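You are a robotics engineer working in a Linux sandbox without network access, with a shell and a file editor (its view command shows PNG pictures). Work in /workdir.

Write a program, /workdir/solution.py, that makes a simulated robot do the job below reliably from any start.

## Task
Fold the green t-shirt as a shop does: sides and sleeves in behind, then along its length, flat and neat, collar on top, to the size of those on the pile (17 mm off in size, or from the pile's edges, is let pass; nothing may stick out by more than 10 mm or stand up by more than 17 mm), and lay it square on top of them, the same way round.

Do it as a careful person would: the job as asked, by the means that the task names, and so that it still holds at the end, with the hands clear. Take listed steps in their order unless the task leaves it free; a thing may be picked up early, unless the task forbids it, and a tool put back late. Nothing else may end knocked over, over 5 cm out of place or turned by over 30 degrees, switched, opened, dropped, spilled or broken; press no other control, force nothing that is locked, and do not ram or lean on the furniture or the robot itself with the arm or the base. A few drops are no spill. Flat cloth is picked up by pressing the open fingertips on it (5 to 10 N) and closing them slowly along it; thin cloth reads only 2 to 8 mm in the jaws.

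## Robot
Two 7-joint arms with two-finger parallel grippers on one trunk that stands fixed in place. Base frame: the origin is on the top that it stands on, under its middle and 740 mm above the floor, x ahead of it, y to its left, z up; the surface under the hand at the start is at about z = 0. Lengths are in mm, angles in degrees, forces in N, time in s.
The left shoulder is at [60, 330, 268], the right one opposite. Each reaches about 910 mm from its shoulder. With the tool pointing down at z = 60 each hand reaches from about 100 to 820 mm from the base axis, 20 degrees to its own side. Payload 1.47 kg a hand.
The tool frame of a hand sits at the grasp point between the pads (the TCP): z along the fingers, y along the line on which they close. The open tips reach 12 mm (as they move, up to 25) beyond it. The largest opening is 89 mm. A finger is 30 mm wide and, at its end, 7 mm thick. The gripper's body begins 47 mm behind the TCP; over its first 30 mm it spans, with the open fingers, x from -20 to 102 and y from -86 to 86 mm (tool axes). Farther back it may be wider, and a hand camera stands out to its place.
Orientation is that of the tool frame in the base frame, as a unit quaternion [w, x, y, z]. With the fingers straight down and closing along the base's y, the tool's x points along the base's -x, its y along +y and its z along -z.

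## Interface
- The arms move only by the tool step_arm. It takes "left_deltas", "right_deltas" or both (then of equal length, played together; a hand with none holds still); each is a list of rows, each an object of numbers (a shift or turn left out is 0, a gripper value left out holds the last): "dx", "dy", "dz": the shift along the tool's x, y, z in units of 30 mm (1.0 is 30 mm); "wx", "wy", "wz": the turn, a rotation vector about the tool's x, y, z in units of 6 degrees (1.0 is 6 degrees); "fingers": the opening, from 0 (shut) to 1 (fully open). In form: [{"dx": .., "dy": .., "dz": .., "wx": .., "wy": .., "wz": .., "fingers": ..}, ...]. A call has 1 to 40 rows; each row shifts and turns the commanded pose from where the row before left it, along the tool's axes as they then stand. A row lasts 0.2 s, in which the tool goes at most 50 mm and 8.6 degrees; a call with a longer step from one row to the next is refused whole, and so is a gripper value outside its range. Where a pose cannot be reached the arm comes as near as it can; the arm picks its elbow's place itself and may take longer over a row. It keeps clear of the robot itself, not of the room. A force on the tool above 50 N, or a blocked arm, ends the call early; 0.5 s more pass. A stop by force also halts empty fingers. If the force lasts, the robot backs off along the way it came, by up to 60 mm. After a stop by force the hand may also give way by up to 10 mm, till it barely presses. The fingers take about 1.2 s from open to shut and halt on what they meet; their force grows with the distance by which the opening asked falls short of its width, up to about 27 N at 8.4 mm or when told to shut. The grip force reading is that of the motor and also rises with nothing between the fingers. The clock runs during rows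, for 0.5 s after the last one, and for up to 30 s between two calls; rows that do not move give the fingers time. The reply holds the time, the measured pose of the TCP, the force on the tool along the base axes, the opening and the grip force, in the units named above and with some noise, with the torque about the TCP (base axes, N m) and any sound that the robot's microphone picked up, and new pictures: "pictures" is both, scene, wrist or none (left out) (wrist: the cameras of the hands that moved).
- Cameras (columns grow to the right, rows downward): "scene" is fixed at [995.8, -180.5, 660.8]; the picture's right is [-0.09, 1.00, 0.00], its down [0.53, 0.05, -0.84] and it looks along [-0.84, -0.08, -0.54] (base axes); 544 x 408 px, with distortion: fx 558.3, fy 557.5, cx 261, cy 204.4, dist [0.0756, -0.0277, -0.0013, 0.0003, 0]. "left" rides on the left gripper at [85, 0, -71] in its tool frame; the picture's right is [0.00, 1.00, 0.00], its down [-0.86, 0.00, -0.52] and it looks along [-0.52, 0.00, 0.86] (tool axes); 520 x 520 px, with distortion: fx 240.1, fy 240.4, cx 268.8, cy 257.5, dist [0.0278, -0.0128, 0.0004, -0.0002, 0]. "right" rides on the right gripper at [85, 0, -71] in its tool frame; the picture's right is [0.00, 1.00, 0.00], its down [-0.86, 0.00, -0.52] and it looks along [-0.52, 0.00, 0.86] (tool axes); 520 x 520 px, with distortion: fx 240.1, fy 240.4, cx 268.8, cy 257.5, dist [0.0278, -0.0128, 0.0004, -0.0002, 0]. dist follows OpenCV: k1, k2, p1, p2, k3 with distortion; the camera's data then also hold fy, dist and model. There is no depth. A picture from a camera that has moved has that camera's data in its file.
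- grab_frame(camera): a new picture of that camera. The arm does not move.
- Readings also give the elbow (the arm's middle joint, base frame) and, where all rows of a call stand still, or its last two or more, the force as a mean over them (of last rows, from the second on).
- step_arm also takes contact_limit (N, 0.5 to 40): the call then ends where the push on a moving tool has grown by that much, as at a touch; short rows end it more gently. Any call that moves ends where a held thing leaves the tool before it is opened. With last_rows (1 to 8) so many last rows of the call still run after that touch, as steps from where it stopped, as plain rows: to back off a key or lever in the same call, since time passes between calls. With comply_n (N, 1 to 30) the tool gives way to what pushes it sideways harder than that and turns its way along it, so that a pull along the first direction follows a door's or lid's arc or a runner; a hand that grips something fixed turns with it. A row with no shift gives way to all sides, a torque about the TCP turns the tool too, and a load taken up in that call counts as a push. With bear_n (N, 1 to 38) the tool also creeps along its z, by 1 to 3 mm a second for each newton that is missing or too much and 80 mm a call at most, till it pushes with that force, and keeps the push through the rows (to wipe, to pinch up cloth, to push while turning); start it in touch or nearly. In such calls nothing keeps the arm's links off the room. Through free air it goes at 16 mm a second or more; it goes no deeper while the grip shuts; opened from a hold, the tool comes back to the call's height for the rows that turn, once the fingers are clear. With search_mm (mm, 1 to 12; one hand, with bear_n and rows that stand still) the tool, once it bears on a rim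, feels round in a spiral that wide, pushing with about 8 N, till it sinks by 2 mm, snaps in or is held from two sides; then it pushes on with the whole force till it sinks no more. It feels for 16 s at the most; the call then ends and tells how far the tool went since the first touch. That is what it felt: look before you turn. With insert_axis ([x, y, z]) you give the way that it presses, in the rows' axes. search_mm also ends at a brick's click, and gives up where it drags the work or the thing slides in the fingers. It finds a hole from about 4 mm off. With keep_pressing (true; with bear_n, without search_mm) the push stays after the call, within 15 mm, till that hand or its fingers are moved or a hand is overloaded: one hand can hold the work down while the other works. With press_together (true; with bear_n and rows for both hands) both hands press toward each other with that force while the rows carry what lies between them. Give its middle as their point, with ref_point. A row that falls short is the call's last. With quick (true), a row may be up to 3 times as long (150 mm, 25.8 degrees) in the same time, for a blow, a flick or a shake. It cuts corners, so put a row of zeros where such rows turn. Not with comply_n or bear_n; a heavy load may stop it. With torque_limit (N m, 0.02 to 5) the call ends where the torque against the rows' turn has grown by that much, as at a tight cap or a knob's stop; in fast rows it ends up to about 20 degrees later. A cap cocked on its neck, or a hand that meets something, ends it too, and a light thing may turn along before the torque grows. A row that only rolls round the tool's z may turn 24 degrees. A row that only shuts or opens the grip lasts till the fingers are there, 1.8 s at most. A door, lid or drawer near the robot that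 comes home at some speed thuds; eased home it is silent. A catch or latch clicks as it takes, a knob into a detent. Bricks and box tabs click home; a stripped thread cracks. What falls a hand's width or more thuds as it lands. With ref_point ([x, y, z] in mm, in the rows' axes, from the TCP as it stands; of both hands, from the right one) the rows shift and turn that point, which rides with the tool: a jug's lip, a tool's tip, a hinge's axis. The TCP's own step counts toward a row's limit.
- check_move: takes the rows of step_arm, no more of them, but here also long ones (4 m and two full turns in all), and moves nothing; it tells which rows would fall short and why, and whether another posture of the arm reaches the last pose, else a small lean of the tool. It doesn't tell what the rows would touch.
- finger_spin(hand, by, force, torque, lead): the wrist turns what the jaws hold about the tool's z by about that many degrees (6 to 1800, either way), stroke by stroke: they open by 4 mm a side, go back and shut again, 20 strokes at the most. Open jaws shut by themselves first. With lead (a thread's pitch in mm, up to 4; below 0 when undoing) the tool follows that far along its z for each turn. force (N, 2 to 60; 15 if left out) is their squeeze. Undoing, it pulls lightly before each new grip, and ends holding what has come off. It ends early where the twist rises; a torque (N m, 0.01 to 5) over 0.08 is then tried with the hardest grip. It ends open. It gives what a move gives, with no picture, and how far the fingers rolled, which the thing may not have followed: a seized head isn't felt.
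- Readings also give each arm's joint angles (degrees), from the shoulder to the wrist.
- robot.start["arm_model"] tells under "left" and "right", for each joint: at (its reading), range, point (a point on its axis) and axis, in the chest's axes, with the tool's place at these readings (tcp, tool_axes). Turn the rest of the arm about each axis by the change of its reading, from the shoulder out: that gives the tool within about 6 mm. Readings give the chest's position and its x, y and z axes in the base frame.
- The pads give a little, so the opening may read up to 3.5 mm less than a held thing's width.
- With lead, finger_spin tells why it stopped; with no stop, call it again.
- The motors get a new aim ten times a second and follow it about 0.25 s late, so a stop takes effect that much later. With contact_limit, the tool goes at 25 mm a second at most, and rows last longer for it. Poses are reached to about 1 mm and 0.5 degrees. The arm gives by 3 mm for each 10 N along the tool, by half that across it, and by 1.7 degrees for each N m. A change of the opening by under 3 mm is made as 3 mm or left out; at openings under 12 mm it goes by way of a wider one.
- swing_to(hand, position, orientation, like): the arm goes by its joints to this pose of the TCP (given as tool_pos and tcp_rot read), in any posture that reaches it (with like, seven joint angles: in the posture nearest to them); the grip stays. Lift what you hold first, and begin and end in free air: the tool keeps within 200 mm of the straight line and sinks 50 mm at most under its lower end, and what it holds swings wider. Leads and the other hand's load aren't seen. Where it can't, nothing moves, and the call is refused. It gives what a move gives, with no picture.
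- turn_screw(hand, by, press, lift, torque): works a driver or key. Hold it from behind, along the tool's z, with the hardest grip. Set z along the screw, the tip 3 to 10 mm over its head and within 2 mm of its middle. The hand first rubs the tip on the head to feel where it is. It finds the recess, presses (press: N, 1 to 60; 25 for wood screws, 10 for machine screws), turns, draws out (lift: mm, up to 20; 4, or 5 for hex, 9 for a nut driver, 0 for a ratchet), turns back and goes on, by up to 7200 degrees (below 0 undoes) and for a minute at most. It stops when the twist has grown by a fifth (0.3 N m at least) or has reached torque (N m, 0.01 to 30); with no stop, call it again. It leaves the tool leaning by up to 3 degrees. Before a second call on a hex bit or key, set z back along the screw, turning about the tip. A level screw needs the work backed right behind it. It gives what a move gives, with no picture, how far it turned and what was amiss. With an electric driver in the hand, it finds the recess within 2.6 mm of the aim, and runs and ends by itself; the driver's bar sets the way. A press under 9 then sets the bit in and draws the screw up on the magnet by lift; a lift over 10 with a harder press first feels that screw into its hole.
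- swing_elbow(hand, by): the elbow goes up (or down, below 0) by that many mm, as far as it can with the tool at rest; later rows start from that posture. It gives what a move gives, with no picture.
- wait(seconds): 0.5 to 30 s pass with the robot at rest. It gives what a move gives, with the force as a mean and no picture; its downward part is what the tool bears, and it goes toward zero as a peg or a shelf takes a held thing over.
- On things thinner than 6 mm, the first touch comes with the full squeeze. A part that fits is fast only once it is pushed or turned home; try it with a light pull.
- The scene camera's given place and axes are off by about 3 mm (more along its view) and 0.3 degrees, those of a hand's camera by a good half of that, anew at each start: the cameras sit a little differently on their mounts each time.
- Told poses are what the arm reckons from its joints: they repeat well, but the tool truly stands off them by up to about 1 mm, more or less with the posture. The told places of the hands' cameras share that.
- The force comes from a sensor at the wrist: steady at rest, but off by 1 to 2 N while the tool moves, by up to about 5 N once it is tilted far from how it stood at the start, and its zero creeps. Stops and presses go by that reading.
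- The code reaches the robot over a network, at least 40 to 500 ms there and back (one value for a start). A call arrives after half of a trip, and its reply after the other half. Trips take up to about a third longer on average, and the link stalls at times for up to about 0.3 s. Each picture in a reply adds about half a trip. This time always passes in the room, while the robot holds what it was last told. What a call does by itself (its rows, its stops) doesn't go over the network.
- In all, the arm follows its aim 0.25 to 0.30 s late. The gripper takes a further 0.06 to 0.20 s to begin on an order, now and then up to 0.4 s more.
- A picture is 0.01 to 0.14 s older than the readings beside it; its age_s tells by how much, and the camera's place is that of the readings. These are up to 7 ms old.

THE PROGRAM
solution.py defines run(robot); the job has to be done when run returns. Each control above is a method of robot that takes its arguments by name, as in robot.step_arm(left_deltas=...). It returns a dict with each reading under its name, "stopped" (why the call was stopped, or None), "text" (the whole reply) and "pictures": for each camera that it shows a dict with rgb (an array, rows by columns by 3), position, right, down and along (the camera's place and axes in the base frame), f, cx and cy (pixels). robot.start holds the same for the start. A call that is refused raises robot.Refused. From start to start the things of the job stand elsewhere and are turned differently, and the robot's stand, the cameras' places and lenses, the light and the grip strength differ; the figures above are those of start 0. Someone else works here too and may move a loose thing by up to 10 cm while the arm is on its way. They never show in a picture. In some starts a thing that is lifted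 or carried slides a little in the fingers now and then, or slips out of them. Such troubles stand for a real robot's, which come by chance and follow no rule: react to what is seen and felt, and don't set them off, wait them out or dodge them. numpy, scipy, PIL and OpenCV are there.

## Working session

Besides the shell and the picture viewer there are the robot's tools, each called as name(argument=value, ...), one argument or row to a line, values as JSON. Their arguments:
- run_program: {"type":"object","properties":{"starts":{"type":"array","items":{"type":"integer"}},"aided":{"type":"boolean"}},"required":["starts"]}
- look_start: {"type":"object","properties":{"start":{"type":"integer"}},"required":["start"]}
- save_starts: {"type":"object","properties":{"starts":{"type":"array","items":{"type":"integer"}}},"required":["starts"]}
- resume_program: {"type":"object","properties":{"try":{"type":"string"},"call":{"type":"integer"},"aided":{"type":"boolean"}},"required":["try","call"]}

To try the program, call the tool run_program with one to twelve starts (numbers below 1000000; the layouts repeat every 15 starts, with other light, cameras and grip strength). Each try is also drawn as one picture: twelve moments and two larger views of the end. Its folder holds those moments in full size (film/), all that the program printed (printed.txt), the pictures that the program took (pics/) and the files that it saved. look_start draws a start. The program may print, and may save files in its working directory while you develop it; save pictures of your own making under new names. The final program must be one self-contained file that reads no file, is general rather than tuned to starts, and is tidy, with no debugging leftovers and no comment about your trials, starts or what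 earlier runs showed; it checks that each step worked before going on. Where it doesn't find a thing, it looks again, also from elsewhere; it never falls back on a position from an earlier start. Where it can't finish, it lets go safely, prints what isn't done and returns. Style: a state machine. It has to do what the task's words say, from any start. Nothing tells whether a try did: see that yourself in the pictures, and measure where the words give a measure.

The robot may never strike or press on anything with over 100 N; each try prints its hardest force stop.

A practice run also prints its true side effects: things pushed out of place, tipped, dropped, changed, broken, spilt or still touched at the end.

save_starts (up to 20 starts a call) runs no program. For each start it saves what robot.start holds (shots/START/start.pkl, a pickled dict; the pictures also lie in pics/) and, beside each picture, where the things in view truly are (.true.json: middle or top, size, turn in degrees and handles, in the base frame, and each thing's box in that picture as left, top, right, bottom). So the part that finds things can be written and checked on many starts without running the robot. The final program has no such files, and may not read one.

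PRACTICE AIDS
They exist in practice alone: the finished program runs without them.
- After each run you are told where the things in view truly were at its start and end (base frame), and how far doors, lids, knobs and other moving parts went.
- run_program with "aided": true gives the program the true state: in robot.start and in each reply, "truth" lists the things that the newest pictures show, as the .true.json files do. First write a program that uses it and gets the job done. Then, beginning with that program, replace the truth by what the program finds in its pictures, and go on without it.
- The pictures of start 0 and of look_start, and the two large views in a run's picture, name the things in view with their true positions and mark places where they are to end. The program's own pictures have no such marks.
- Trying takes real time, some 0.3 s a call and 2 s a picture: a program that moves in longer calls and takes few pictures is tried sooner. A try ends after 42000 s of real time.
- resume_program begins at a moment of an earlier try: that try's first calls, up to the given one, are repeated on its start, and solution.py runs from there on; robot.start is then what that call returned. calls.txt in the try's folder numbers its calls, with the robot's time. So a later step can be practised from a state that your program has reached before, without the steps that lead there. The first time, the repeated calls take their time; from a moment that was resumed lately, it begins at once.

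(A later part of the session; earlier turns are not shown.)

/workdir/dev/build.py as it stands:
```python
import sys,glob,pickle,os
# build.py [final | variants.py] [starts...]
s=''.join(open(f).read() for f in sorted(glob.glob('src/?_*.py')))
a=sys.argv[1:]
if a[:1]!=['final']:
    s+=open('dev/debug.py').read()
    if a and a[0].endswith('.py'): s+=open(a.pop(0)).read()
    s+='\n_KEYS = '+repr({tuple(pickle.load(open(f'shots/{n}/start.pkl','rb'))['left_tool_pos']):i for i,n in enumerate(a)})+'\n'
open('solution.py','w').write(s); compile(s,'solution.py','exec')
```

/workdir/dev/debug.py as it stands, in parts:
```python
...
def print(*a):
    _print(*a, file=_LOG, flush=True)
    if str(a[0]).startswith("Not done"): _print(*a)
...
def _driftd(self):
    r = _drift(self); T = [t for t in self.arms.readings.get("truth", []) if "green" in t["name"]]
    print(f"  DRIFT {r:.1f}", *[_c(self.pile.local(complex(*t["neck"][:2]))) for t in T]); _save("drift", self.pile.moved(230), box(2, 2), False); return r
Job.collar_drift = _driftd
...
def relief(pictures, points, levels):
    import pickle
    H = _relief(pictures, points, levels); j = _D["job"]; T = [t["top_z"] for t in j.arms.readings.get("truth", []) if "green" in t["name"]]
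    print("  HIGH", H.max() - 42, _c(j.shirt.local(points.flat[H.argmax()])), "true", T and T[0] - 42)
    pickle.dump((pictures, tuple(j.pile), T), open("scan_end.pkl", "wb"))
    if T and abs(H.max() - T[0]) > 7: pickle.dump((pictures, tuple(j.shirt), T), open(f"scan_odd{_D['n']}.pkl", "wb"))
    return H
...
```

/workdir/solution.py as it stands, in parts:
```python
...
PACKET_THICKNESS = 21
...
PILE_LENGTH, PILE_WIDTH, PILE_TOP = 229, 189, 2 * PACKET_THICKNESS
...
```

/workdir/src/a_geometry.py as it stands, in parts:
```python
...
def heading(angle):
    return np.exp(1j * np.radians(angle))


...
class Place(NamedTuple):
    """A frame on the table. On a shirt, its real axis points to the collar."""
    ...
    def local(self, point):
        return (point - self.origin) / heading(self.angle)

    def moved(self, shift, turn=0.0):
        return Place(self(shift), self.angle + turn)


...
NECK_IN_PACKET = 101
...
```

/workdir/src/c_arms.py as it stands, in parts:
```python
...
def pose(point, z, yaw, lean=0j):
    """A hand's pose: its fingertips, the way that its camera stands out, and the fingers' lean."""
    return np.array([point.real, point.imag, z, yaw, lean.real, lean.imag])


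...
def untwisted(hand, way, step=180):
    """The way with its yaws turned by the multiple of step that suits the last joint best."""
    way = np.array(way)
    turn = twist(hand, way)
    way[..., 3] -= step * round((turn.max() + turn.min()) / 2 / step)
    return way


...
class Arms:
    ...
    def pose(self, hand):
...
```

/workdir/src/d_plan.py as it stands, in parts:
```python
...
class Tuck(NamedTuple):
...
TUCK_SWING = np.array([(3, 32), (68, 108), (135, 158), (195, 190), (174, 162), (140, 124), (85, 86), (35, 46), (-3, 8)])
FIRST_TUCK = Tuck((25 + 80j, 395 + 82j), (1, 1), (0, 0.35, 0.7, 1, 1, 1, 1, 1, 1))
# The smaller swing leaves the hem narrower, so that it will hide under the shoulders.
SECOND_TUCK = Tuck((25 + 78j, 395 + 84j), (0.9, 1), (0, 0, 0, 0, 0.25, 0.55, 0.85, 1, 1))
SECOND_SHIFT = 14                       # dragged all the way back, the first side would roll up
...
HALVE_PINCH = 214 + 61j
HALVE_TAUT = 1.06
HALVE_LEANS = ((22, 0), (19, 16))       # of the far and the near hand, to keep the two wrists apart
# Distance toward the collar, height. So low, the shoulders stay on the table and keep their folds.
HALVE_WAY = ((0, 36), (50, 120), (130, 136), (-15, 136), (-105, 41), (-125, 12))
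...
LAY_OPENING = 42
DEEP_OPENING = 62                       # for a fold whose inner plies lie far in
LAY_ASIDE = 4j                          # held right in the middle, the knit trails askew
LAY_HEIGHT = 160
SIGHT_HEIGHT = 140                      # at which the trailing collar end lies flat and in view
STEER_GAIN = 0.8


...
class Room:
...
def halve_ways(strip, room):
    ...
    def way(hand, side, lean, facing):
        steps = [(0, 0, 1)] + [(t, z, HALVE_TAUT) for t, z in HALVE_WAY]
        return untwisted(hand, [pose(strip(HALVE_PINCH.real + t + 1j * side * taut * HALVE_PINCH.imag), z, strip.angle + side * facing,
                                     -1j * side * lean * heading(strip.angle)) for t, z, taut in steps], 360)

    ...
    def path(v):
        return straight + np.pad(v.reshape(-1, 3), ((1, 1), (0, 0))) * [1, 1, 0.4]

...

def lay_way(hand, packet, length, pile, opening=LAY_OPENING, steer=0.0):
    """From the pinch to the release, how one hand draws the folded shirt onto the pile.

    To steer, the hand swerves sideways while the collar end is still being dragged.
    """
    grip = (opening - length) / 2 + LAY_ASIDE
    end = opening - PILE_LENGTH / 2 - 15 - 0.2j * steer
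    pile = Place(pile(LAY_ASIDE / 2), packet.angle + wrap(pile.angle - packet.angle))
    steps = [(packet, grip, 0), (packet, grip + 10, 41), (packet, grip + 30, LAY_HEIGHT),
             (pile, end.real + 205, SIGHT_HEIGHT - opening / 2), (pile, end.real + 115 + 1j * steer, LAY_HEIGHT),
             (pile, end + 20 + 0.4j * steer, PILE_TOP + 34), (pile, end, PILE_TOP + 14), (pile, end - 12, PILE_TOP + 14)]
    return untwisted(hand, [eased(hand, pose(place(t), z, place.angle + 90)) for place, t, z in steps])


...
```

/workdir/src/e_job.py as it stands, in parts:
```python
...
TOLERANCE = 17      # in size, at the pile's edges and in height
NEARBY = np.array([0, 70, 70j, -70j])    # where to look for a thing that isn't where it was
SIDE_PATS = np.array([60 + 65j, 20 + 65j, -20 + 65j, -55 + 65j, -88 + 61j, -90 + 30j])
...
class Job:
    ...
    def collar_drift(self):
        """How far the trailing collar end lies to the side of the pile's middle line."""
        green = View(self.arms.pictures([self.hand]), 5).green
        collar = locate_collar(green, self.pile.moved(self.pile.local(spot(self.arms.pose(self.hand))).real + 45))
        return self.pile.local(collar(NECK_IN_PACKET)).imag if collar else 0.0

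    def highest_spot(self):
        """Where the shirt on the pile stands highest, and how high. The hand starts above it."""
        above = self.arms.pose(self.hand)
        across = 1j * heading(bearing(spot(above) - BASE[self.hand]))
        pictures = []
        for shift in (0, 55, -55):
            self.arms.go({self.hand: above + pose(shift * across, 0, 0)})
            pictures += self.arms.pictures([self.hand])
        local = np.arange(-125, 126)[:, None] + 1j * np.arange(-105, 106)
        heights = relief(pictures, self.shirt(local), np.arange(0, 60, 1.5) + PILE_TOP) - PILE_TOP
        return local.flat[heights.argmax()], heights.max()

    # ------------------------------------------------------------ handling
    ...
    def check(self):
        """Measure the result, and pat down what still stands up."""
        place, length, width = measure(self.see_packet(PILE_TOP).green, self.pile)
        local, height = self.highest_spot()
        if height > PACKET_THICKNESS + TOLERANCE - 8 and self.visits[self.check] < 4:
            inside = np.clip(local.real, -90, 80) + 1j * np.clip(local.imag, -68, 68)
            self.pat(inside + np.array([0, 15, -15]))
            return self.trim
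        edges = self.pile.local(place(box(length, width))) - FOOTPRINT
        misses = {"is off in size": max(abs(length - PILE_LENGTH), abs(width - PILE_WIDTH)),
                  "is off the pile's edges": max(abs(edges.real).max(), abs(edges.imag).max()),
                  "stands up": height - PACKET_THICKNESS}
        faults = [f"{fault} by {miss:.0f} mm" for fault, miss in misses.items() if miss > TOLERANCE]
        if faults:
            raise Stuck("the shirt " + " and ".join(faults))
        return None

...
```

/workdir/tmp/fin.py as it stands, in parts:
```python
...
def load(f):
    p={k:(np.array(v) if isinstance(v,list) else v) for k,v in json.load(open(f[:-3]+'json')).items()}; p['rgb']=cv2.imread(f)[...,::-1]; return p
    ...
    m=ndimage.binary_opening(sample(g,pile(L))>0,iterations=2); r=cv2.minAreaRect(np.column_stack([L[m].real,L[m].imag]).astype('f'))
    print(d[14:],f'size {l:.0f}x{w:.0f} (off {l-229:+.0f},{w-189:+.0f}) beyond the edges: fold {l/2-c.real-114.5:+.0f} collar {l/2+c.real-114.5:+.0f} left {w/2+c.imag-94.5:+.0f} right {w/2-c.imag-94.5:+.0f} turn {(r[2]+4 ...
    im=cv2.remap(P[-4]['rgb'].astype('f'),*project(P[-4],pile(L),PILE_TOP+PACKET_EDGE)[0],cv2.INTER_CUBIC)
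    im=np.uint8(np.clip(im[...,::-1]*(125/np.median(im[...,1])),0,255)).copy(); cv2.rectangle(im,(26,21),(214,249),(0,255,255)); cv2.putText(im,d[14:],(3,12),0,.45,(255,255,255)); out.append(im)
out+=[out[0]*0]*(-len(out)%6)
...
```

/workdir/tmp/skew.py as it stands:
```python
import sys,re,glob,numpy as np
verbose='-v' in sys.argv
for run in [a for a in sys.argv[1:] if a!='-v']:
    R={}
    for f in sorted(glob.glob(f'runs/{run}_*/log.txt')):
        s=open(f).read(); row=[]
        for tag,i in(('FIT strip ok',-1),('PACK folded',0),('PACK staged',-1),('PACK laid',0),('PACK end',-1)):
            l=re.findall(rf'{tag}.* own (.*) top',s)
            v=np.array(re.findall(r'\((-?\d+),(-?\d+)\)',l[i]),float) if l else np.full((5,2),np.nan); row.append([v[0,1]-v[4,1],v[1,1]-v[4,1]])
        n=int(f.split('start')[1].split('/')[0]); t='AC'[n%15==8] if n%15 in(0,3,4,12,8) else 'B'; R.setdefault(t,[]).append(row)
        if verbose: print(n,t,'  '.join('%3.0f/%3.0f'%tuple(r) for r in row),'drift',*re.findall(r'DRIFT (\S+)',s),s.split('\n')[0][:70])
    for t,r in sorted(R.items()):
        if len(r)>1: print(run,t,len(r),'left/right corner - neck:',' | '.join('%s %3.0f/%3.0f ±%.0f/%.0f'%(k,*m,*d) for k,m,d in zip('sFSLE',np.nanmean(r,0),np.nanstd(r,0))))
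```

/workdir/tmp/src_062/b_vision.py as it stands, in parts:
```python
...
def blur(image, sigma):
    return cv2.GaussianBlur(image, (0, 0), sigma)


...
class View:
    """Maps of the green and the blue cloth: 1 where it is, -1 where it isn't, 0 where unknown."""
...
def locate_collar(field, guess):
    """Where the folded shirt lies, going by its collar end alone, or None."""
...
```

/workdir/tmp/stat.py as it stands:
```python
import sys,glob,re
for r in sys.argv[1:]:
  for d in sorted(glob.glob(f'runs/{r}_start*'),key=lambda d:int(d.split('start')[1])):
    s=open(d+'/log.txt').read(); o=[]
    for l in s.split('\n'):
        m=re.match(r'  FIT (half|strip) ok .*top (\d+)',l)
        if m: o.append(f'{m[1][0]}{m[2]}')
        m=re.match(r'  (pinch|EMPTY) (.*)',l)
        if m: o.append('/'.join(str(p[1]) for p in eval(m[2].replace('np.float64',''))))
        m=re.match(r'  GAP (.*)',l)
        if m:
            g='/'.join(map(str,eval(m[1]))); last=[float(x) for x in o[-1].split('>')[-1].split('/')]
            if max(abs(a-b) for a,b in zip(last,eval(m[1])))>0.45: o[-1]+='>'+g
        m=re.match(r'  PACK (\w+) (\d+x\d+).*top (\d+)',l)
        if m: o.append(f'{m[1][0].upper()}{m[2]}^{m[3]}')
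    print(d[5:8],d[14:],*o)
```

```bash
cd /workdir && cp -r src tmp/src_066 && python3 - <<'E'
p='src/d_plan.py'; s=open(p).read()
s=s.replace('''FIRST_TUCK = Tuck((25 + 80j, 395 + 82j), (1, 1), (0, 0.35, 0.7, 1, 1, 1, 1, 1, 1))
# The smaller swing leaves the hem narrower, so that it will hide under the shoulders.
SECOND_TUCK = Tuck((25 + 78j, 395 + 84j), (0.9, 1), (0, 0, 0, 0, 0.25, 0.55, 0.85, 1, 1))''',
'''# The hem is left narrower than the shoulders, so that it will hide under them.
FIRST_TUCK = Tuck((25 + 75j, 395 + 82j), (1, 1), (0, 0.35, 0.7, 1, 1, 1, 1, 1, 1))
SECOND_TUCK = Tuck((25 + 74j, 395 + 84j), (0.87, 1), (0, 0, 0, 0, 0.25, 0.55, 0.85, 1, 1))''')
s=s.replace("LAY_ASIDE = 4j ","LAY_ASIDE = 7j ")
s=s.replace("HALVE_TAUT = 1.06\n","HALVE_TAUT = 1.06\nHALVE_SKEW = 0.8                        # of each pinch along the shirt, against the knit's pull to one side\n")
s=s.replace('''        return untwisted(hand, [pose(strip(HALVE_PINCH.real + t + 1j * side * taut * HALVE_PINCH.imag), z, strip.angle + side * facing,
                                     -1j * side * lean * heading(strip.angle)) for t, z, taut in steps], 360)''',
'''        fold = strip.moved(HALVE_PINCH.real + side * HALVE_SKEW)
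        return untwisted(hand, [pose(fold(t + 1j * side * taut * HALVE_PINCH.imag), z, strip.angle + side * facing,
                                     -1j * side * lean * heading(strip.angle)) for t, z, taut in steps], 360)''')
open(p,'w').write(s)
E
diff <(cat tmp/src_066/d_plan.py) src/d_plan.py | grep -c '^>'; cat >> tmp/fin.py <<'E'
E
python3 - <<'E'
p='/workdir/tmp/fin.py'; s=open(p).read()
s=s.replace("im=np.uint8(np.clip(im[...,::-1]*(125/np.median(im[...,1])),0,255)).copy(); cv2.rectangle(im,(26,21),(214,249),(0,255,255));",
"im=blur(im,.7); k=im[...,1]/np.median(im[60:120,60:180,1]); im=np.uint8(np.clip(im[...,::-1]/im[...,1:2]*(130*k**1.8)[...,None],0,255)).copy(); [cv2.drawMarker(im,(x,y),(0,255,255),0,14) for x in(26,214) for y in(21,249)];")
s=s.replace("beyond the edges: ","").replace(" pics {len(F)}","")
open(p,'w').write(s)
E
python3 dev/build.py
```

```text
7
```

run_program(
  starts=[360,361,362,364,365,366,369,370,372,374],
  aided=true,
)

```text
start 360: the program ran to its end; ended at 258 s after 170 calls; force stops 0; side effects: none; picture: runs/068_start360/film.png
truly, at the start (base frame, mm): green t-shirt middle [301.0, -170.0, 2.0], its own corners (two of the hem, then the upper outer ends) [[220.0, 103.0, 2.0], [16.0, -160.0, 2.0], [238.0, -440.0, 3.0], [546.0, -40.0, 3.0]], the middle of its top edge [462.0, -294.0, 2.0], 100% lying open; folded blue t-shirt middle [634.0, -519.0, 31.0], turned 125.0 degrees; folded yellow t-shirt middle [618.0, -514.0, 10.0], turned 123.0 degrees
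truly, at the end (base frame, mm): green t-shirt middle [643.0, -510.0, 52.0], its own corners (two of the hem, then the upper outer ends) [[570.0, -576.0, 51.0], [556.0, -554.0, 52.0], [643.0, -591.0, 55.0], [571.0, -482.0, 51.0]], the middle of its top edge [554.0, -572.0, 46.0], 26% lying open; folded blue t-shirt middle [635.0, -519.0, 31.0], turned 125.0 degrees; folded yellow t-shirt middle [618.0, -514.0, 10.0], turned 123.0 degrees

start 361: the program ran to its end; ended at 368 s after 216 calls; force stops 0; side effects: none; picture: runs/068_start361/film.png
truly, at the start (base frame, mm): green t-shirt middle [266.0, 61.0, 2.0], its own corners (two of the hem, then the upper outer ends) [[60.0, -136.0, 2.0], [387.0, -197.0, 2.0], [535.0, 127.0, 3.0], [39.0, 220.0, 3.0]], the middle of its top edge [303.0, 260.0, 2.0], 100% lying open; folded blue t-shirt middle [65.0, 541.0, 31.0], turned -67.0 degrees; folded yellow t-shirt middle [77.0, 537.0, 10.0], turned -69.0 degrees
truly, at the end (base frame, mm): green t-shirt middle [54.0, 535.0, 53.0], its own corners (two of the hem, then the upper outer ends) [[136.0, 591.0, 52.0], [146.0, 566.0, 52.0], [74.0, 612.0, 52.0], [109.0, 494.0, 54.0]], the middle of its top edge [152.0, 582.0, 48.0], 26% lying open; folded blue t-shirt middle [64.0, 541.0, 31.0], turned -67.0 degrees; folded yellow t-shirt middle [77.0, 537.0, 10.0], turned -69.0 degrees

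start 362: the program ran to its end; ended at 306 s after 197 calls; force stops 0; side effects: none; picture: runs/068_start362/film.png
truly, at the start (base frame, mm): green t-shirt middle [276.0, 42.0, 2.0], its own corners (two of the hem, then the upper outer ends) [[36.0, -112.0, 2.0], [346.0, -235.0, 2.0], [553.0, 55.0, 3.0], [84.0, 241.0, 3.0]], the middle of its top edge [351.0, 230.0, 2.0], 100% lying open; folded blue t-shirt middle [177.0, 552.0, 31.0], turned -61.0 degrees; folded yellow t-shirt middle [189.0, 547.0, 10.0], turned -63.0 degrees
truly, at the end (base frame, mm): green t-shirt middle [172.0, 545.0, 53.0], its own corners (two of the hem, then the upper outer ends) [[246.0, 604.0, 52.0], [265.0, 581.0, 51.0], [177.0, 624.0, 52.0], [243.0, 508.0, 55.0]], the middle of its top edge [268.0, 601.0, 46.0], 26% lying open; folded blue t-shirt middle [177.0, 553.0, 31.0], turned -61.0 degrees; folded yellow t-shirt middle [189.0, 547.0, 10.0], turned -63.0 degrees

start 364: the program ran to its end; ended at 254 s after 162 calls; force stops 0; side effects: none; picture: runs/068_start364/film.png
truly, at the start (base frame, mm): green t-shirt middle [271.0, -152.0, 2.0], its own corners (two of the hem, then the upper outer ends) [[193.0, 122.0, 2.0], [-14.0, -138.0, 2.0], [203.0, -421.0, 3.0], [517.0, -26.0, 3.0]], the middle of its top edge [429.0, -279.0, 2.0], 100% lying open; folded blue t-shirt middle [689.0, -433.0, 31.0], turned 150.0 degrees; folded yellow t-shirt middle [680.0, -443.0, 10.0], turned 147.0 degrees
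truly, at the end (base frame, mm): green t-shirt middle [693.0, -425.0, 52.0], its own corners (two of the hem, then the upper outer ends) [[659.0, -521.0, 52.0], [639.0, -506.0, 53.0], [730.0, -491.0, 55.0], [619.0, -447.0, 51.0]], the middle of its top edge [626.0, -513.0, 49.0], 27% lying open; folded blue t-shirt middle [690.0, -433.0, 31.0], turned 149.0 degrees; folded yellow t-shirt middle [680.0, -443.0, 10.0], turned 147.0 degrees

start 365: the program ran to its end; ended at 283 s after 179 calls; force stops 0; side effects: none; picture: runs/068_start365/film.png
truly, at the start (base frame, mm): green t-shirt middle [308.0, 81.0, 2.0], its own corners (two of the hem, then the upper outer ends) [[149.0, -155.0, 2.0], [481.0, -145.0, 2.0], [556.0, 204.0, 3.0], [52.0, 188.0, 3.0]], the middle of its top edge [301.0, 284.0, 2.0], 100% lying open; folded blue t-shirt middle [194.0, 510.0, 31.0], turned -87.0 degrees; folded yellow t-shirt middle [207.0, 505.0, 10.0], turned -89.0 degrees
truly, at the end (base frame, mm): green t-shirt middle [186.0, 505.0, 52.0], its own corners (two of the hem, then the upper outer ends) [[291.0, 536.0, 49.0], [278.0, 509.0, 49.0], [226.0, 576.0, 51.0], [214.0, 450.0, 55.0]], the middle of its top edge [299.0, 518.0, 47.0], 26% lying open; folded yellow t-shirt middle [207.0, 505.0, 10.0], turned -89.0 degrees

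start 366: the program ran to its end; ended at 343 s after 244 calls; force stops 0; side effects: none; picture: runs/068_start366/film.png
truly, at the start (base frame, mm): green t-shirt middle [265.0, 71.0, 2.0], its own corners (two of the hem, then the upper outer ends) [[100.0, -162.0, 2.0], [433.0, -159.0, 2.0], [516.0, 187.0, 3.0], [12.0, 184.0, 3.0]], the middle of its top edge [264.0, 274.0, 2.0], 100% lying open; folded blue t-shirt middle [235.0, 562.0, 31.0], turned -108.0 degrees; folded yellow t-shirt middle [241.0, 553.0, 10.0], turned -110.0 degrees
truly, at the end (base frame, mm): green t-shirt middle [234.0, 566.0, 53.0], its own corners (two of the hem, then the upper outer ends) [[326.0, 558.0, 51.0], [321.0, 531.0, 52.0], [297.0, 619.0, 51.0], [258.0, 493.0, 55.0]], the middle of its top edge [340.0, 533.0, 43.0], 27% lying open; folded blue t-shirt middle [235.0, 564.0, 31.0], turned -108.0 degrees; folded yellow t-shirt middle [241.0, 553.0, 10.0], turned -110.0 degrees

start 369: the program ran to its end; ended at 419 s after 272 calls; force stops 0; side effects: none; picture: runs/068_start369/film.png
truly, at the start (base frame, mm): green t-shirt middle [297.0, 95.0, 2.0], its own corners (two of the hem, then the upper outer ends) [[194.0, -171.0, 2.0], [516.0, -87.0, 2.0], [511.0, 270.0, 3.0], [25.0, 139.0, 1.0]], the middle of its top edge [245.0, 291.0, 2.0], 100% lying open; folded blue t-shirt middle [215.0, 567.0, 31.0], turned -99.0 degrees; folded yellow t-shirt middle [223.0, 552.0, 10.0], turned -102.0 degrees
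truly, at the end (base frame, mm): green t-shirt middle [211.0, 568.0, 53.0], its own corners (two of the hem, then the upper outer ends) [[306.0, 564.0, 50.0], [302.0, 533.0, 52.0], [268.0, 623.0, 53.0], [248.0, 496.0, 55.0]], the middle of its top edge [319.0, 543.0, 44.0], 26% lying open; folded blue t-shirt middle [216.0, 568.0, 31.0], turned -99.0 degrees; folded yellow t-shirt middle [223.0, 552.0, 10.0], turned -102.0 degrees

start 370: the program ran to its end; ended at 299 s after 215 calls; force stops 0; side effects: none; picture: runs/068_start370/film.png
truly, at the start (base frame, mm): green t-shirt middle [315.0, 102.0, 2.0], its own corners (two of the hem, then the upper outer ends) [[159.0, -137.0, 2.0], [492.0, -121.0, 2.0], [561.0, 228.0, 3.0], [57.0, 205.0, 3.0]], the middle of its top edge [305.0, 305.0, 2.0], 100% lying open; folded blue t-shirt middle [241.0, 507.0, 31.0], turned -66.0 degrees; folded yellow t-shirt middle [254.0, 503.0, 10.0], turned -69.0 degrees
truly, at the end (base frame, mm): green t-shirt middle [247.0, 505.0, 52.0], its own corners (two of the hem, then the upper outer ends) [[327.0, 565.0, 52.0], [341.0, 534.0, 53.0], [262.0, 584.0, 51.0], [298.0, 470.0, 54.0]], the middle of its top edge [347.0, 551.0, 50.0], 26% lying open; folded blue t-shirt middle [242.0, 507.0, 31.0], turned -66.0 degrees; folded yellow t-shirt middle [254.0, 503.0, 10.0], turned -69.0 degrees

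start 372: the program ran to its end; ended at 338 s after 209 calls; force stops 0; side effects: none; picture: runs/068_start372/film.png
truly, at the start (base frame, mm): green t-shirt middle [282.0, -143.0, 2.0], its own corners (two of the hem, then the upper outer ends) [[223.0, 136.0, 2.0], [-1.0, -110.0, 2.0], [197.0, -406.0, 3.0], [536.0, -33.0, 3.0]], the middle of its top edge [432.0, -279.0, 2.0], 100% lying open; folded blue t-shirt middle [579.0, -417.0, 31.0], turned 122.0 degrees; folded yellow t-shirt middle [565.0, -414.0, 10.0], turned 119.0 degrees
truly, at the end (base frame, mm): green t-shirt middle [591.0, -415.0, 52.0], its own corners (two of the hem, then the upper outer ends) [[509.0, -497.0, 48.0], [500.0, -455.0, 52.0], [597.0, -493.0, 57.0], [517.0, -385.0, 51.0]], the middle of its top edge [500.0, -474.0, 51.0], 25% lying open; folded blue t-shirt middle [581.0, -417.0, 31.0], turned 122.0 degrees; folded yellow t-shirt middle [565.0, -414.0, 10.0], turned 119.0 degrees

start 374: the program ran to its end; ended at 518 s after 342 calls; force stops 0; side effects: none; picture: runs/068_start374/film.png
truly, at the start (base frame, mm): green t-shirt middle [310.0, 92.0, 2.0], its own corners (two of the hem, then the upper outer ends) [[195.0, -169.0, 2.0], [520.0, -100.0, 2.0], [533.0, 256.0, 3.0], [39.0, 152.0, 3.0]], the middle of its top edge [268.0, 290.0, 2.0], 100% lying open; folded blue t-shirt middle [116.0, 560.0, 31.0], turned -100.0 degrees; folded yellow t-shirt middle [124.0, 546.0, 10.0], turned -103.0 degrees
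truly, at the end (base frame, mm): green t-shirt middle [111.0, 566.0, 52.0], its own corners (two of the hem, then the upper outer ends) [[212.0, 569.0, 52.0], [214.0, 540.0, 49.0], [158.0, 636.0, 51.0], [149.0, 496.0, 55.0]], the middle of its top edge [218.0, 546.0, 51.0], 26% lying open; folded blue t-shirt middle [116.0, 562.0, 31.0], turned -101.0 degrees; folded yellow t-shirt middle [124.0, 546.0, 10.0], turned -103.0 degrees
```

```bash
cd /workdir; r=$(ls runs | tail -1 | cut -c1-3); python3 tmp/skew.py -v $r; python3 tmp/fin.py $r; grep -h "strip ok" runs/$r*/log.txt | cut -d' ' -f8-12,18-
```

```text
360 A  -1/ -4   -3/-13   -1/ -9   20/ -6   12/-14 drift -7.5 {}
361 B   4/  2   12/  4   12/  3   16/ -3   15/-12 drift -4.5 {}
362 B  17/  3   12/-11   12/ -5   13/-17   14/-16 drift -12.0 {}
364 A   7/  4    9/  2   10/  7   35/  9   33/  8 drift -24.0 {}
365 B   4/  0    5/ -8    3/ -9   18/ -8   19/ -7 drift 13.5 {}
366 B  11/ 12    4/ -5    5/  0   21/ -6   20/ -7 drift -12.0 {}
369 B   5/  3   -4/-17   -3/-15   16/-13   19/-12 drift -1.5 {}
370 B  19/ -3   16/-17   16/-18   20/-14   21/-13 drift 6.0 {}
372 A  -2/ -5   -7/-18   -6/-15   26/-12   24/-16 drift 7.5 {}
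374 B   4/  2   13/  9   11/  7   23/ -5   22/ -7 drift -12.0 {}
068 A 3 left/right corner - neck: s   1/ -2 ±4/4 | F  -0/-10 ±7/8 | S   1/ -6 ±7/9 | L  27/ -3 ±6/9 | E  23/ -7 ±9/11
068 B 7 left/right corner - neck: s   9/  3 ±6/4 | F   8/ -6 ±6/9 | S   8/ -5 ±6/9 | L  18/ -9 ±3/5 | E  19/-11 ±3/3
360 size 226x181 (off -3,-8) fold +3 collar -6 left -7 right -1 turn +0.0 top 28 median 18 
361 size 223x186 (off -6,-3) fold +0 collar -6 left -6 right +2 turn -0.9 top 26 median 20 
362 size 226x181 (off -3,-8) fold -4 collar +1 left -8 right +0 turn +0.0 top 27 median 20 
364 size 227x192 (off -2,+3) fold +0 collar -2 left -2 right +5 turn +0.0 top 30 median 21 
365 size 233x178 (off +4,-11) fold -0 collar +4 left -10 right -1 turn -1.1 top 28 median 21 
366 size 235x184 (off +6,-5) fold -5 collar +11 left +3 right -8 turn +0.0 top 28 median 22 
369 size 233x186 (off +4,-3) fold -4 collar +8 left -5 right +2 turn -1.6 top 32 median 24 
370 size 230x184 (off +1,-5) fold -12 collar +14 left -8 right +3 turn +0.0 top 27 median 20 
372 size 227x182 (off -2,-7) fold +0 collar -2 left +1 right -8 turn +0.0 top 30 median 21 
374 size 231x187 (off +2,-2) fold -7 collar +9 left +8 right -10 turn +1.0 top 34 median 26 
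-76/78 -78/79 -80/79 -83/79 -83/83 top 21
-74/80 -78/77 -81/77 -81/79 -83/82 top 23
-79/81 -79/79 -79/79 -79/80 -83/84 top 27
-75/78 -79/78 -79/78 -79/80 -81/84 top 24
-76/78 -78/79 -80/79 -82/80 -84/82 top 22
-69/78 -74/76 -79/80 -82/82 -86/84 top 23
-68/77 -75/79 -80/78 -82/82 -84/82 top 25
-75/78 -80/80 -81/81 -82/82 -86/85 top 27
-77/79 -79/80 -80/81 -82/76 -81/80 top 23
-76/76 -77/78 -78/79 -82/80 -83/83 top 23
```

View /workdir/tmp/a.png

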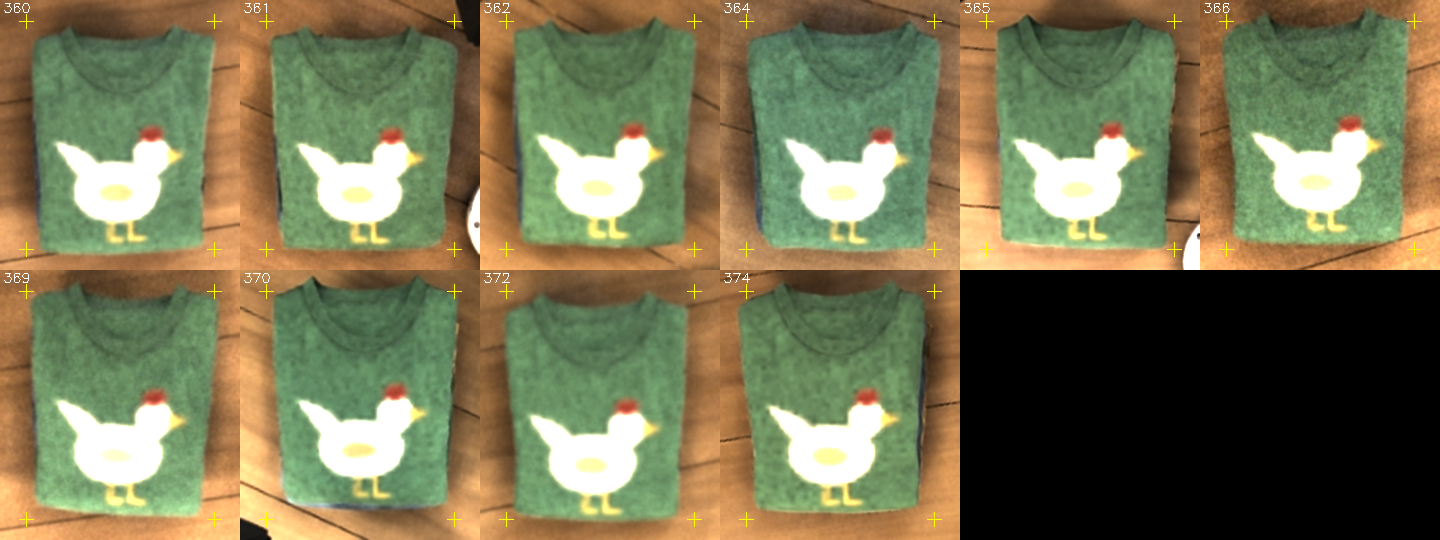

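```bash
cd /workdir && cat > tmp/lx.py <<'E'
import sys,re,glob,numpy as np
R=[];N=[]
for run in sys.argv[1:]:
  for f in sorted(glob.glob(f'runs/{run}_*/log.txt')):
    s=open(f).read()
    try:
        nx=float(re.findall(r'DRIFT \S+ \((-?\d+)',s)[-1]); L=re.findall(r'PACK laid (\d+)x.* off \((-?\d+).* neck \((-?\d+)',s)[0]; E=re.findall(r'PACK end (\d+)x.* off \((-?\d+).* neck \((-?\d+)',s)[-1]
        S=re.findall(r'PACK staged (\d+)x.* off \((-?\d+).* neck \((-?\d+)',s)[-1]; g=re.findall(r'pinch \[\(([\d.]+), ([\d.]+), \S+ \S+\)\]',s)[-1]
    except IndexError: continue
    n=int(f.split('start')[1].split('/')[0])
    R.append([nx,*map(float,L+E+S+g),n%15 in(0,3,4,12),s.count('] lay')]); N.append(n)
R=np.array(R); names='neck_sight Llen Loff Lneck Elen Eoff Eneck Slen Soff Sneck z gap A lays'.split()
print(len(R),dict(zip(names,R.mean(0).round(1).tolist()))); print('sd',R.std(0).round(1))
print('corr with Eoff',dict(zip(names,np.corrcoef(R.T)[5].round(2).tolist())))
for cols in([0],[0,12],[9],[0,7],[0,7,9,10,11,12,13]):
    X=np.column_stack([R[:,cols]-R[:,cols].mean(0),np.ones(len(R))]); c=np.linalg.lstsq(X,R[:,5],rcond=None)[0]; print([names[i] for i in cols],c.round(2),(R[:,5]-X@c).std().round(1))
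for n,r in zip(N,R):
    if abs(r[5])>=7: print(n,r.round().astype(int))
E
python3 tmp/lx.py 055 060 061 065 068; grep -A12 "] lay" runs/068_start370/log.txt | cut -c1-170
```

```text
56 {'neck_sight': 261.3, 'Llen': 227.8, 'Loff': 2.8, 'Lneck': 104.9, 'Elen': 228.8, 'Eoff': 1.5, 'Eneck': 104.4, 'Slen': 231.2, 'Soff': -1.2, 'Sneck': 105.9, 'z': 7.7, 'gap': 6.9, 'A': 0.3, 'lays': 1.1}
sd [5.5 2.8 3.7 4.3 2.8 4.5 4.7 3.3 3.9 2.4 0.9 0.6 0.5 0.2]
corr with Eoff {'neck_sight': 0.62, 'Llen': 0.52, 'Loff': 0.86, 'Lneck': 0.73, 'Elen': 0.56, 'Eoff': 1.0, 'Eneck': 0.82, 'Slen': 0.37, 'Soff': -0.31, 'Sneck': -0.07, 'z': 0.12, 'gap': 0.01, 'A': -0.42, 'lays': 0.13}
['neck_sight'] [0.5  1.54] 3.5
['neck_sight', 'A'] [ 0.48 -3.62  1.54] 3.1
['Sneck'] [-0.14  1.54] 4.5
['neck_sight', 'Slen'] [ 0.51 -0.02  1.54] 3.5
['neck_sight', 'Slen', 'Sneck', 'z', 'gap', 'A', 'lays'] [ 0.67 -0.18 -0.44  0.42 -0.53 -2.46 -2.58  1.54] 2.9
272 [258 226   6 105 229   8 106 229  -2 103   9   7   0   1]
275 [264 228   8 109 232   9 110 230  -2 106   7   7   0   1]
276 [269 235   4 112 233   8 115 238  -5 109   7   7   0   1]
278 [267 227   5 103 227   7 108 227  -2 104   8   6   0   1]
279 [267 234   7 111 232   9 112 233  -4 108   6   6   0   1]
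321 [265 234   6 110 232   7 108 233  -3 107   7   8   0   1]
330 [269 231   8 112 233   7 111 232   0 107   8   7   1   1]
366 [269 234   7 110 234   8 111 237   1 107   8   8   0   1]
370 [271 226  14 113 230  14 114 232  -9 102   9   6   0   2]
374 [266 233   2 108 230   8 107 233  -3 107   9   8   0   1]
[164|1356] lay
  still 0.58/0.02 9
  pinch [(8.7, 4.8, 93, 78)]
  GAP [4.4]
[180|1560] stage
  FIT pile ok (242,507)@24.5 0.95/0.00 
  FIT packet ok (472,623)@27.2 0.98/0.01 
  PACK staged 232x179 [163, 166, 174, 175, 170] off (-9,10)@2.6  own (16,16)(13,-18)(42,66)(29,-56) neck (102,0) top 37
[199|1577] lay
  still 0.61/0.03 9
  pinch [(8.7, 6.5, 88, 79)]
  GAP [6.5]
  GAP [6.5]
  DRIFT 6.0 (271,8)
  GAP [6.5]
[223|1979] square
  FIT packet ok (255,509)@25.1 0.95/0.02 
  PACK laid 226x182 [159, 169, 176, 179, 180] off (14,-4)@0.6  own (101,17)(101,-17)(49,61)(34,-60) neck (113,-3) top 34 blue (-1,0)@-1
  OVER laid [ -8  -8 -10 -12] [ 0 -2 -2 -2]
[233|1988] flatten
[287|2745] trim
```

```bash
cd /workdir && cat > tmp/lx2.py <<'E'
import sys; sys.path.insert(0,'tmp'); from hist import *
R=[]
for run in sys.argv[1:]:
  for d in sorted(glob.glob(f'runs/{run}_*')):
    s=open(d+'/log.txt').read()
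    try:
        m=re.findall(r'FIT pile ok \((-?\d+),(-?\d+)\)@([-\d.]+)',s)[-1]; pile=Place(complex(int(m[0]),int(m[1])),float(m[2]))
        nx=float(re.findall(r'DRIFT \S+ \((-?\d+)',s)[-1]); E=re.findall(r'PACK end (\d+)x.* off \((-?\d+)',s)[-1]; t=float(re.findall(r'\[(\d+)\|\d+\] (?:square|flatten)',s)[0])
    except IndexError: continue
    C=[l.split() for l in open(d+'/calls.txt') if 'grab_frame' in l]; k=sum(float(c[1])<t-1 for c in C)
    p=load([f for f in sorted(glob.glob(d+'/pics/*.png')) if '/000_' not in f][k-1])
    c=locate_collar(View([p],5).green,pile.moved(162+20*(s.count('] lay')>1)))
    if c is None: print(d,'none'); continue
    R.append([pile.local(c(NECK_IN_PACKET)).real,nx,float(E[1]),float(E[1])+float(E[0])/2-114.5])
R=np.array(R); print(len(R),R.mean(0).round(1),R.std(0).round(1),np.corrcoef(R.T)[0].round(2),'max err',abs(R[:,0]-R[:,1]).max().round())
for i in(2,3): c=np.polyfit(R[:,0],R[:,i],1); r=R[:,i]-np.polyval(c,R[:,0]); print(c.round(2),-c[1]/c[0],r.std().round(1),r.min().round(),r.max().round())
E
python3 tmp/lx2.py 055 060 061 065 068
```

```text
56 [264.4 261.3   1.5   1.4] [6.8 5.5 4.5 5.4] [1.   0.93 0.65 0.73] max err 9.0
[   0.43 -111.56] 260.82902361292196 3.4 -9.0 8.0
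[   0.58 -151.73] 261.95326614053437 3.7 -9.0 8.0
```

```bash
cd /workdir && for r in 061 065 068; do python3 tmp/ext.py $r | grep mean; done; python3 tmp/stat.py 068 | sed -E 's/^068 ([0-9]+) .* (F[^ ]+) .* L/\1 \2 L/'; grep -E "HIGH|OVER" runs/068_start374/log.txt | cut -c1-70
```

```text
12 mean [ 2.4  2.1  1.9  0.8 -0.9  2.9 -0.1 -1. ] sd [8.3 2.8 3.9 6.  2.7 1.6 3.4 1.2]
12 mean [-10.4   1.3  -0.7   0.5   0.2  -0.8   0.8   0.6] sd [14.8  3.2  5.4  3.3  4.1  2.9  3.2  1.4]
10 mean [-4.6  3.6  2.   2.7 -4.  -0.5 -0.8 -0.1] sd [10.7  4.8  7.3  4.9  5.4  3.1  4.9  0.6]
360 F232x178^36 L226x182^35 D224x180^34 P227x182^28 E227x182^28
361 F220x178^41 L225x188^32 D222x184^30 P223x186^30 E222x186^30
362 F223x180^39 L228x180^33 P230x182^27 E227x181^27
364 F228x180^38 L226x190^32 P229x191^28 E229x192^28
365 F228x176^36 L230x176^29 P230x179^28 E230x179^28
366 F227x179^43 L234x182^32 P235x184^26 E235x184^26 P235x184^26 E236x184^26 P234x184^26 E234x184^26
369 F228x178^40 L229x182^34 P233x188^28 E232x188^28 P232x187^28 E232x186^28 P231x187^27 E231x186^27 P232x187^27 E232x186^27
370 F228x182^39 L226x182^34 P229x184^28 E230x184^28
372 F228x178^40 L227x182^34 P229x186^29 E229x186^29 P228x182^28 E228x182^28 P226x182^26 E228x182^26
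374 F225x174^41 L233x184^32 P232x186^29 E232x186^29 P231x186^28 E231x187^28 P231x186^28 E231x186^28 P231x186^28 E230x186^28
  OVER laid [ 2  0 -2 -8] [ -8 -10 -14 -12]
  OVER patted [ 4  2  0 -6] [ -6  -8 -10 -12]
  OVER end [ 6  4  0 -6] [-10 -10 -14 -14]
  HIGH 34.5 (-27,45) true 29.0
  OVER patted [ 6  4  2 -4] [-10 -10 -14 -14]
  OVER end [ 4  4  0 -4] [ -8  -8 -12 -12]
  HIGH 34.5 (-78,-7) true 28.0
  OVER patted [ 6  4  2 -4] [-10 -10 -14 -14]
  OVER end [ 4  4  0 -4] [ -8 -10 -12 -14]
  HIGH 33.0 (-39,41) true 28.0
  OVER patted [ 6  4  0 -4] [ -8 -10 -14 -14]
  OVER end [ 6  4  2 -4] [-10 -12 -16 -16]
  HIGH 34.5 (-22,54) true 28.0
```

```bash
cd /workdir && cat > tmp/rl2.py <<'E'
import sys,pickle; sys.path.insert(0,'tmp'); from hist import *
R=[]
for run in sys.argv[1:]:
  for f in sorted(glob.glob(f'runs/{run}_*/scan_end.pkl')):
    P,pl,T=pickle.load(open(f,'rb'))
    if not T or len(P)!=3: continue
    H=relief(P,Place(*pl)(np.arange(-125,126)[:,None]+1j*np.arange(-105,106)),np.arange(0,60,1.5)+42); c=H[H>0]
    R.append([T[0]-42,c.max()-42,c.max()-np.median(c),np.median(c)-42])
R=np.array(R); print(len(R),R.mean(0).round(1),R.std(0).round(1),np.corrcoef(R.T)[0].round(2)); print(' '.join('%.0f:%.0f/%.0f'%tuple(r[:3]) for r in R[np.argsort(R[:,0])]))
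E
python3 tmp/rl2.py 057 060 061 065 068
```

```text
57 [28.3 28.2  8.5 19.7] [2.1 2.7 1.5 2.4] [ 1.    0.14  0.47 -0.14]
26:28/6 26:27/9 26:28/8 26:32/10 26:26/8 26:28/6 26:30/8 26:26/6 26:30/9 27:30/10 27:28/8 27:28/8 27:28/9 27:26/6 27:32/8 27:28/8 27:30/9 27:28/9 27:30/9 27:18/8 27:24/6 27:32/9 27:27/9 27:32/8 27:26/8 27:24/6 27:28/9 28:28/9 28:30/9 28:24/8 28:30/9 28:30/9 28:27/8 28:28/8 28:34/9 28:30/9 28:26/8 28:30/9 28:28/10 29:27/9 29:27/9 29:24/9 29:30/10 30:26/10 30:26/6 30:27/8 30:30/9 31:27/9 31:30/12 31:26/6 31:32/9 31:28/9 31:32/10 32:26/9 33:32/12 34:30/10 35:32/10
```

```bash
cd /workdir && python3 - <<'E'
def sub(p,*pairs):
    s=open(p).read()
    for a,b in pairs:
        assert s.count(a)==1,(p,a); s=s.replace(a,b)
    open(p,'w').write(s)
sub('src/d_plan.py',("395 + 82j","395 + 83j"),("395 + 84j","395 + 85j"),
("STEER_GAIN = 0.8\n","SIGHTED_NECK = 262                      # where the neck should then be, from the pile's centre\nSTEER_ALONG, STEER_ACROSS = 0.5, 0.8    # the shares of its drift that the hand makes up for\n"),
("opening=LAY_OPENING, steer=0.0):","opening=LAY_OPENING, drift=0j):"),
("To steer, the hand swerves sideways while the collar end is still being dragged.","Against a drift of the collar end, the hand swerves while that end is still being dragged."),
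("    end = opening - PILE_LENGTH / 2 - 15 - 0.2j * steer\n","    swerve = -1j * STEER_ACROSS * drift.imag\n    end = opening - PILE_LENGTH / 2 - 15 - STEER_ALONG * drift.real - 0.2 * swerve\n"),
("115 + 1j * steer","115 + swerve"),("0.4j * steer","0.4 * swerve"))
sub('src/e_job.py',('"""How far the trailing collar end lies to the side of the pile\'s middle line."""','"""How far the trailing collar end lies from where it should."""'),
("return self.pile.local(collar(NECK_IN_PACKET)).imag if collar else 0.0","return self.pile.local(collar(NECK_IN_PACKET)) - SIGHTED_NECK if collar else 0j"),
("stands highest, and how high. The hand starts above it.","stands highest, and how far above the rest of it. The hand starts over it."),
("""np.arange(0, 60, 1.5) + PILE_TOP) - PILE_TOP
        return local.flat[heights.argmax()], heights.max()""","""np.arange(0, 60, 1.5) + PILE_TOP)
        rest = np.median(heights[heights > 0]) if heights.any() else 0
        return local.flat[heights.argmax()], heights.max() - rest"""),
("if height > PACKET_THICKNESS + TOLERANCE - 8 and","if height > HUMP and"),
('"stands up": height - PACKET_THICKNESS}','"stands up": height}'),
("NEARBY =","HUMP = 10           # what stands up by more is patted again\nNEARBY ="))
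sub('dev/debug.py',('f"  DRIFT {r:.1f}"','f"  DRIFT {r.imag:.1f}"'))
sub('tmp/fin.py',("top {H.max():.0f} median {np.median(H[H>0]):.0f}","top {H.max():.0f} up {H.max()-np.median(H[H>0]):.0f}"))
E
python3 dev/build.py final; cp solution.py tmp/final_2.py; grep -n "steer" solution.py
```

```text
(no output)
```

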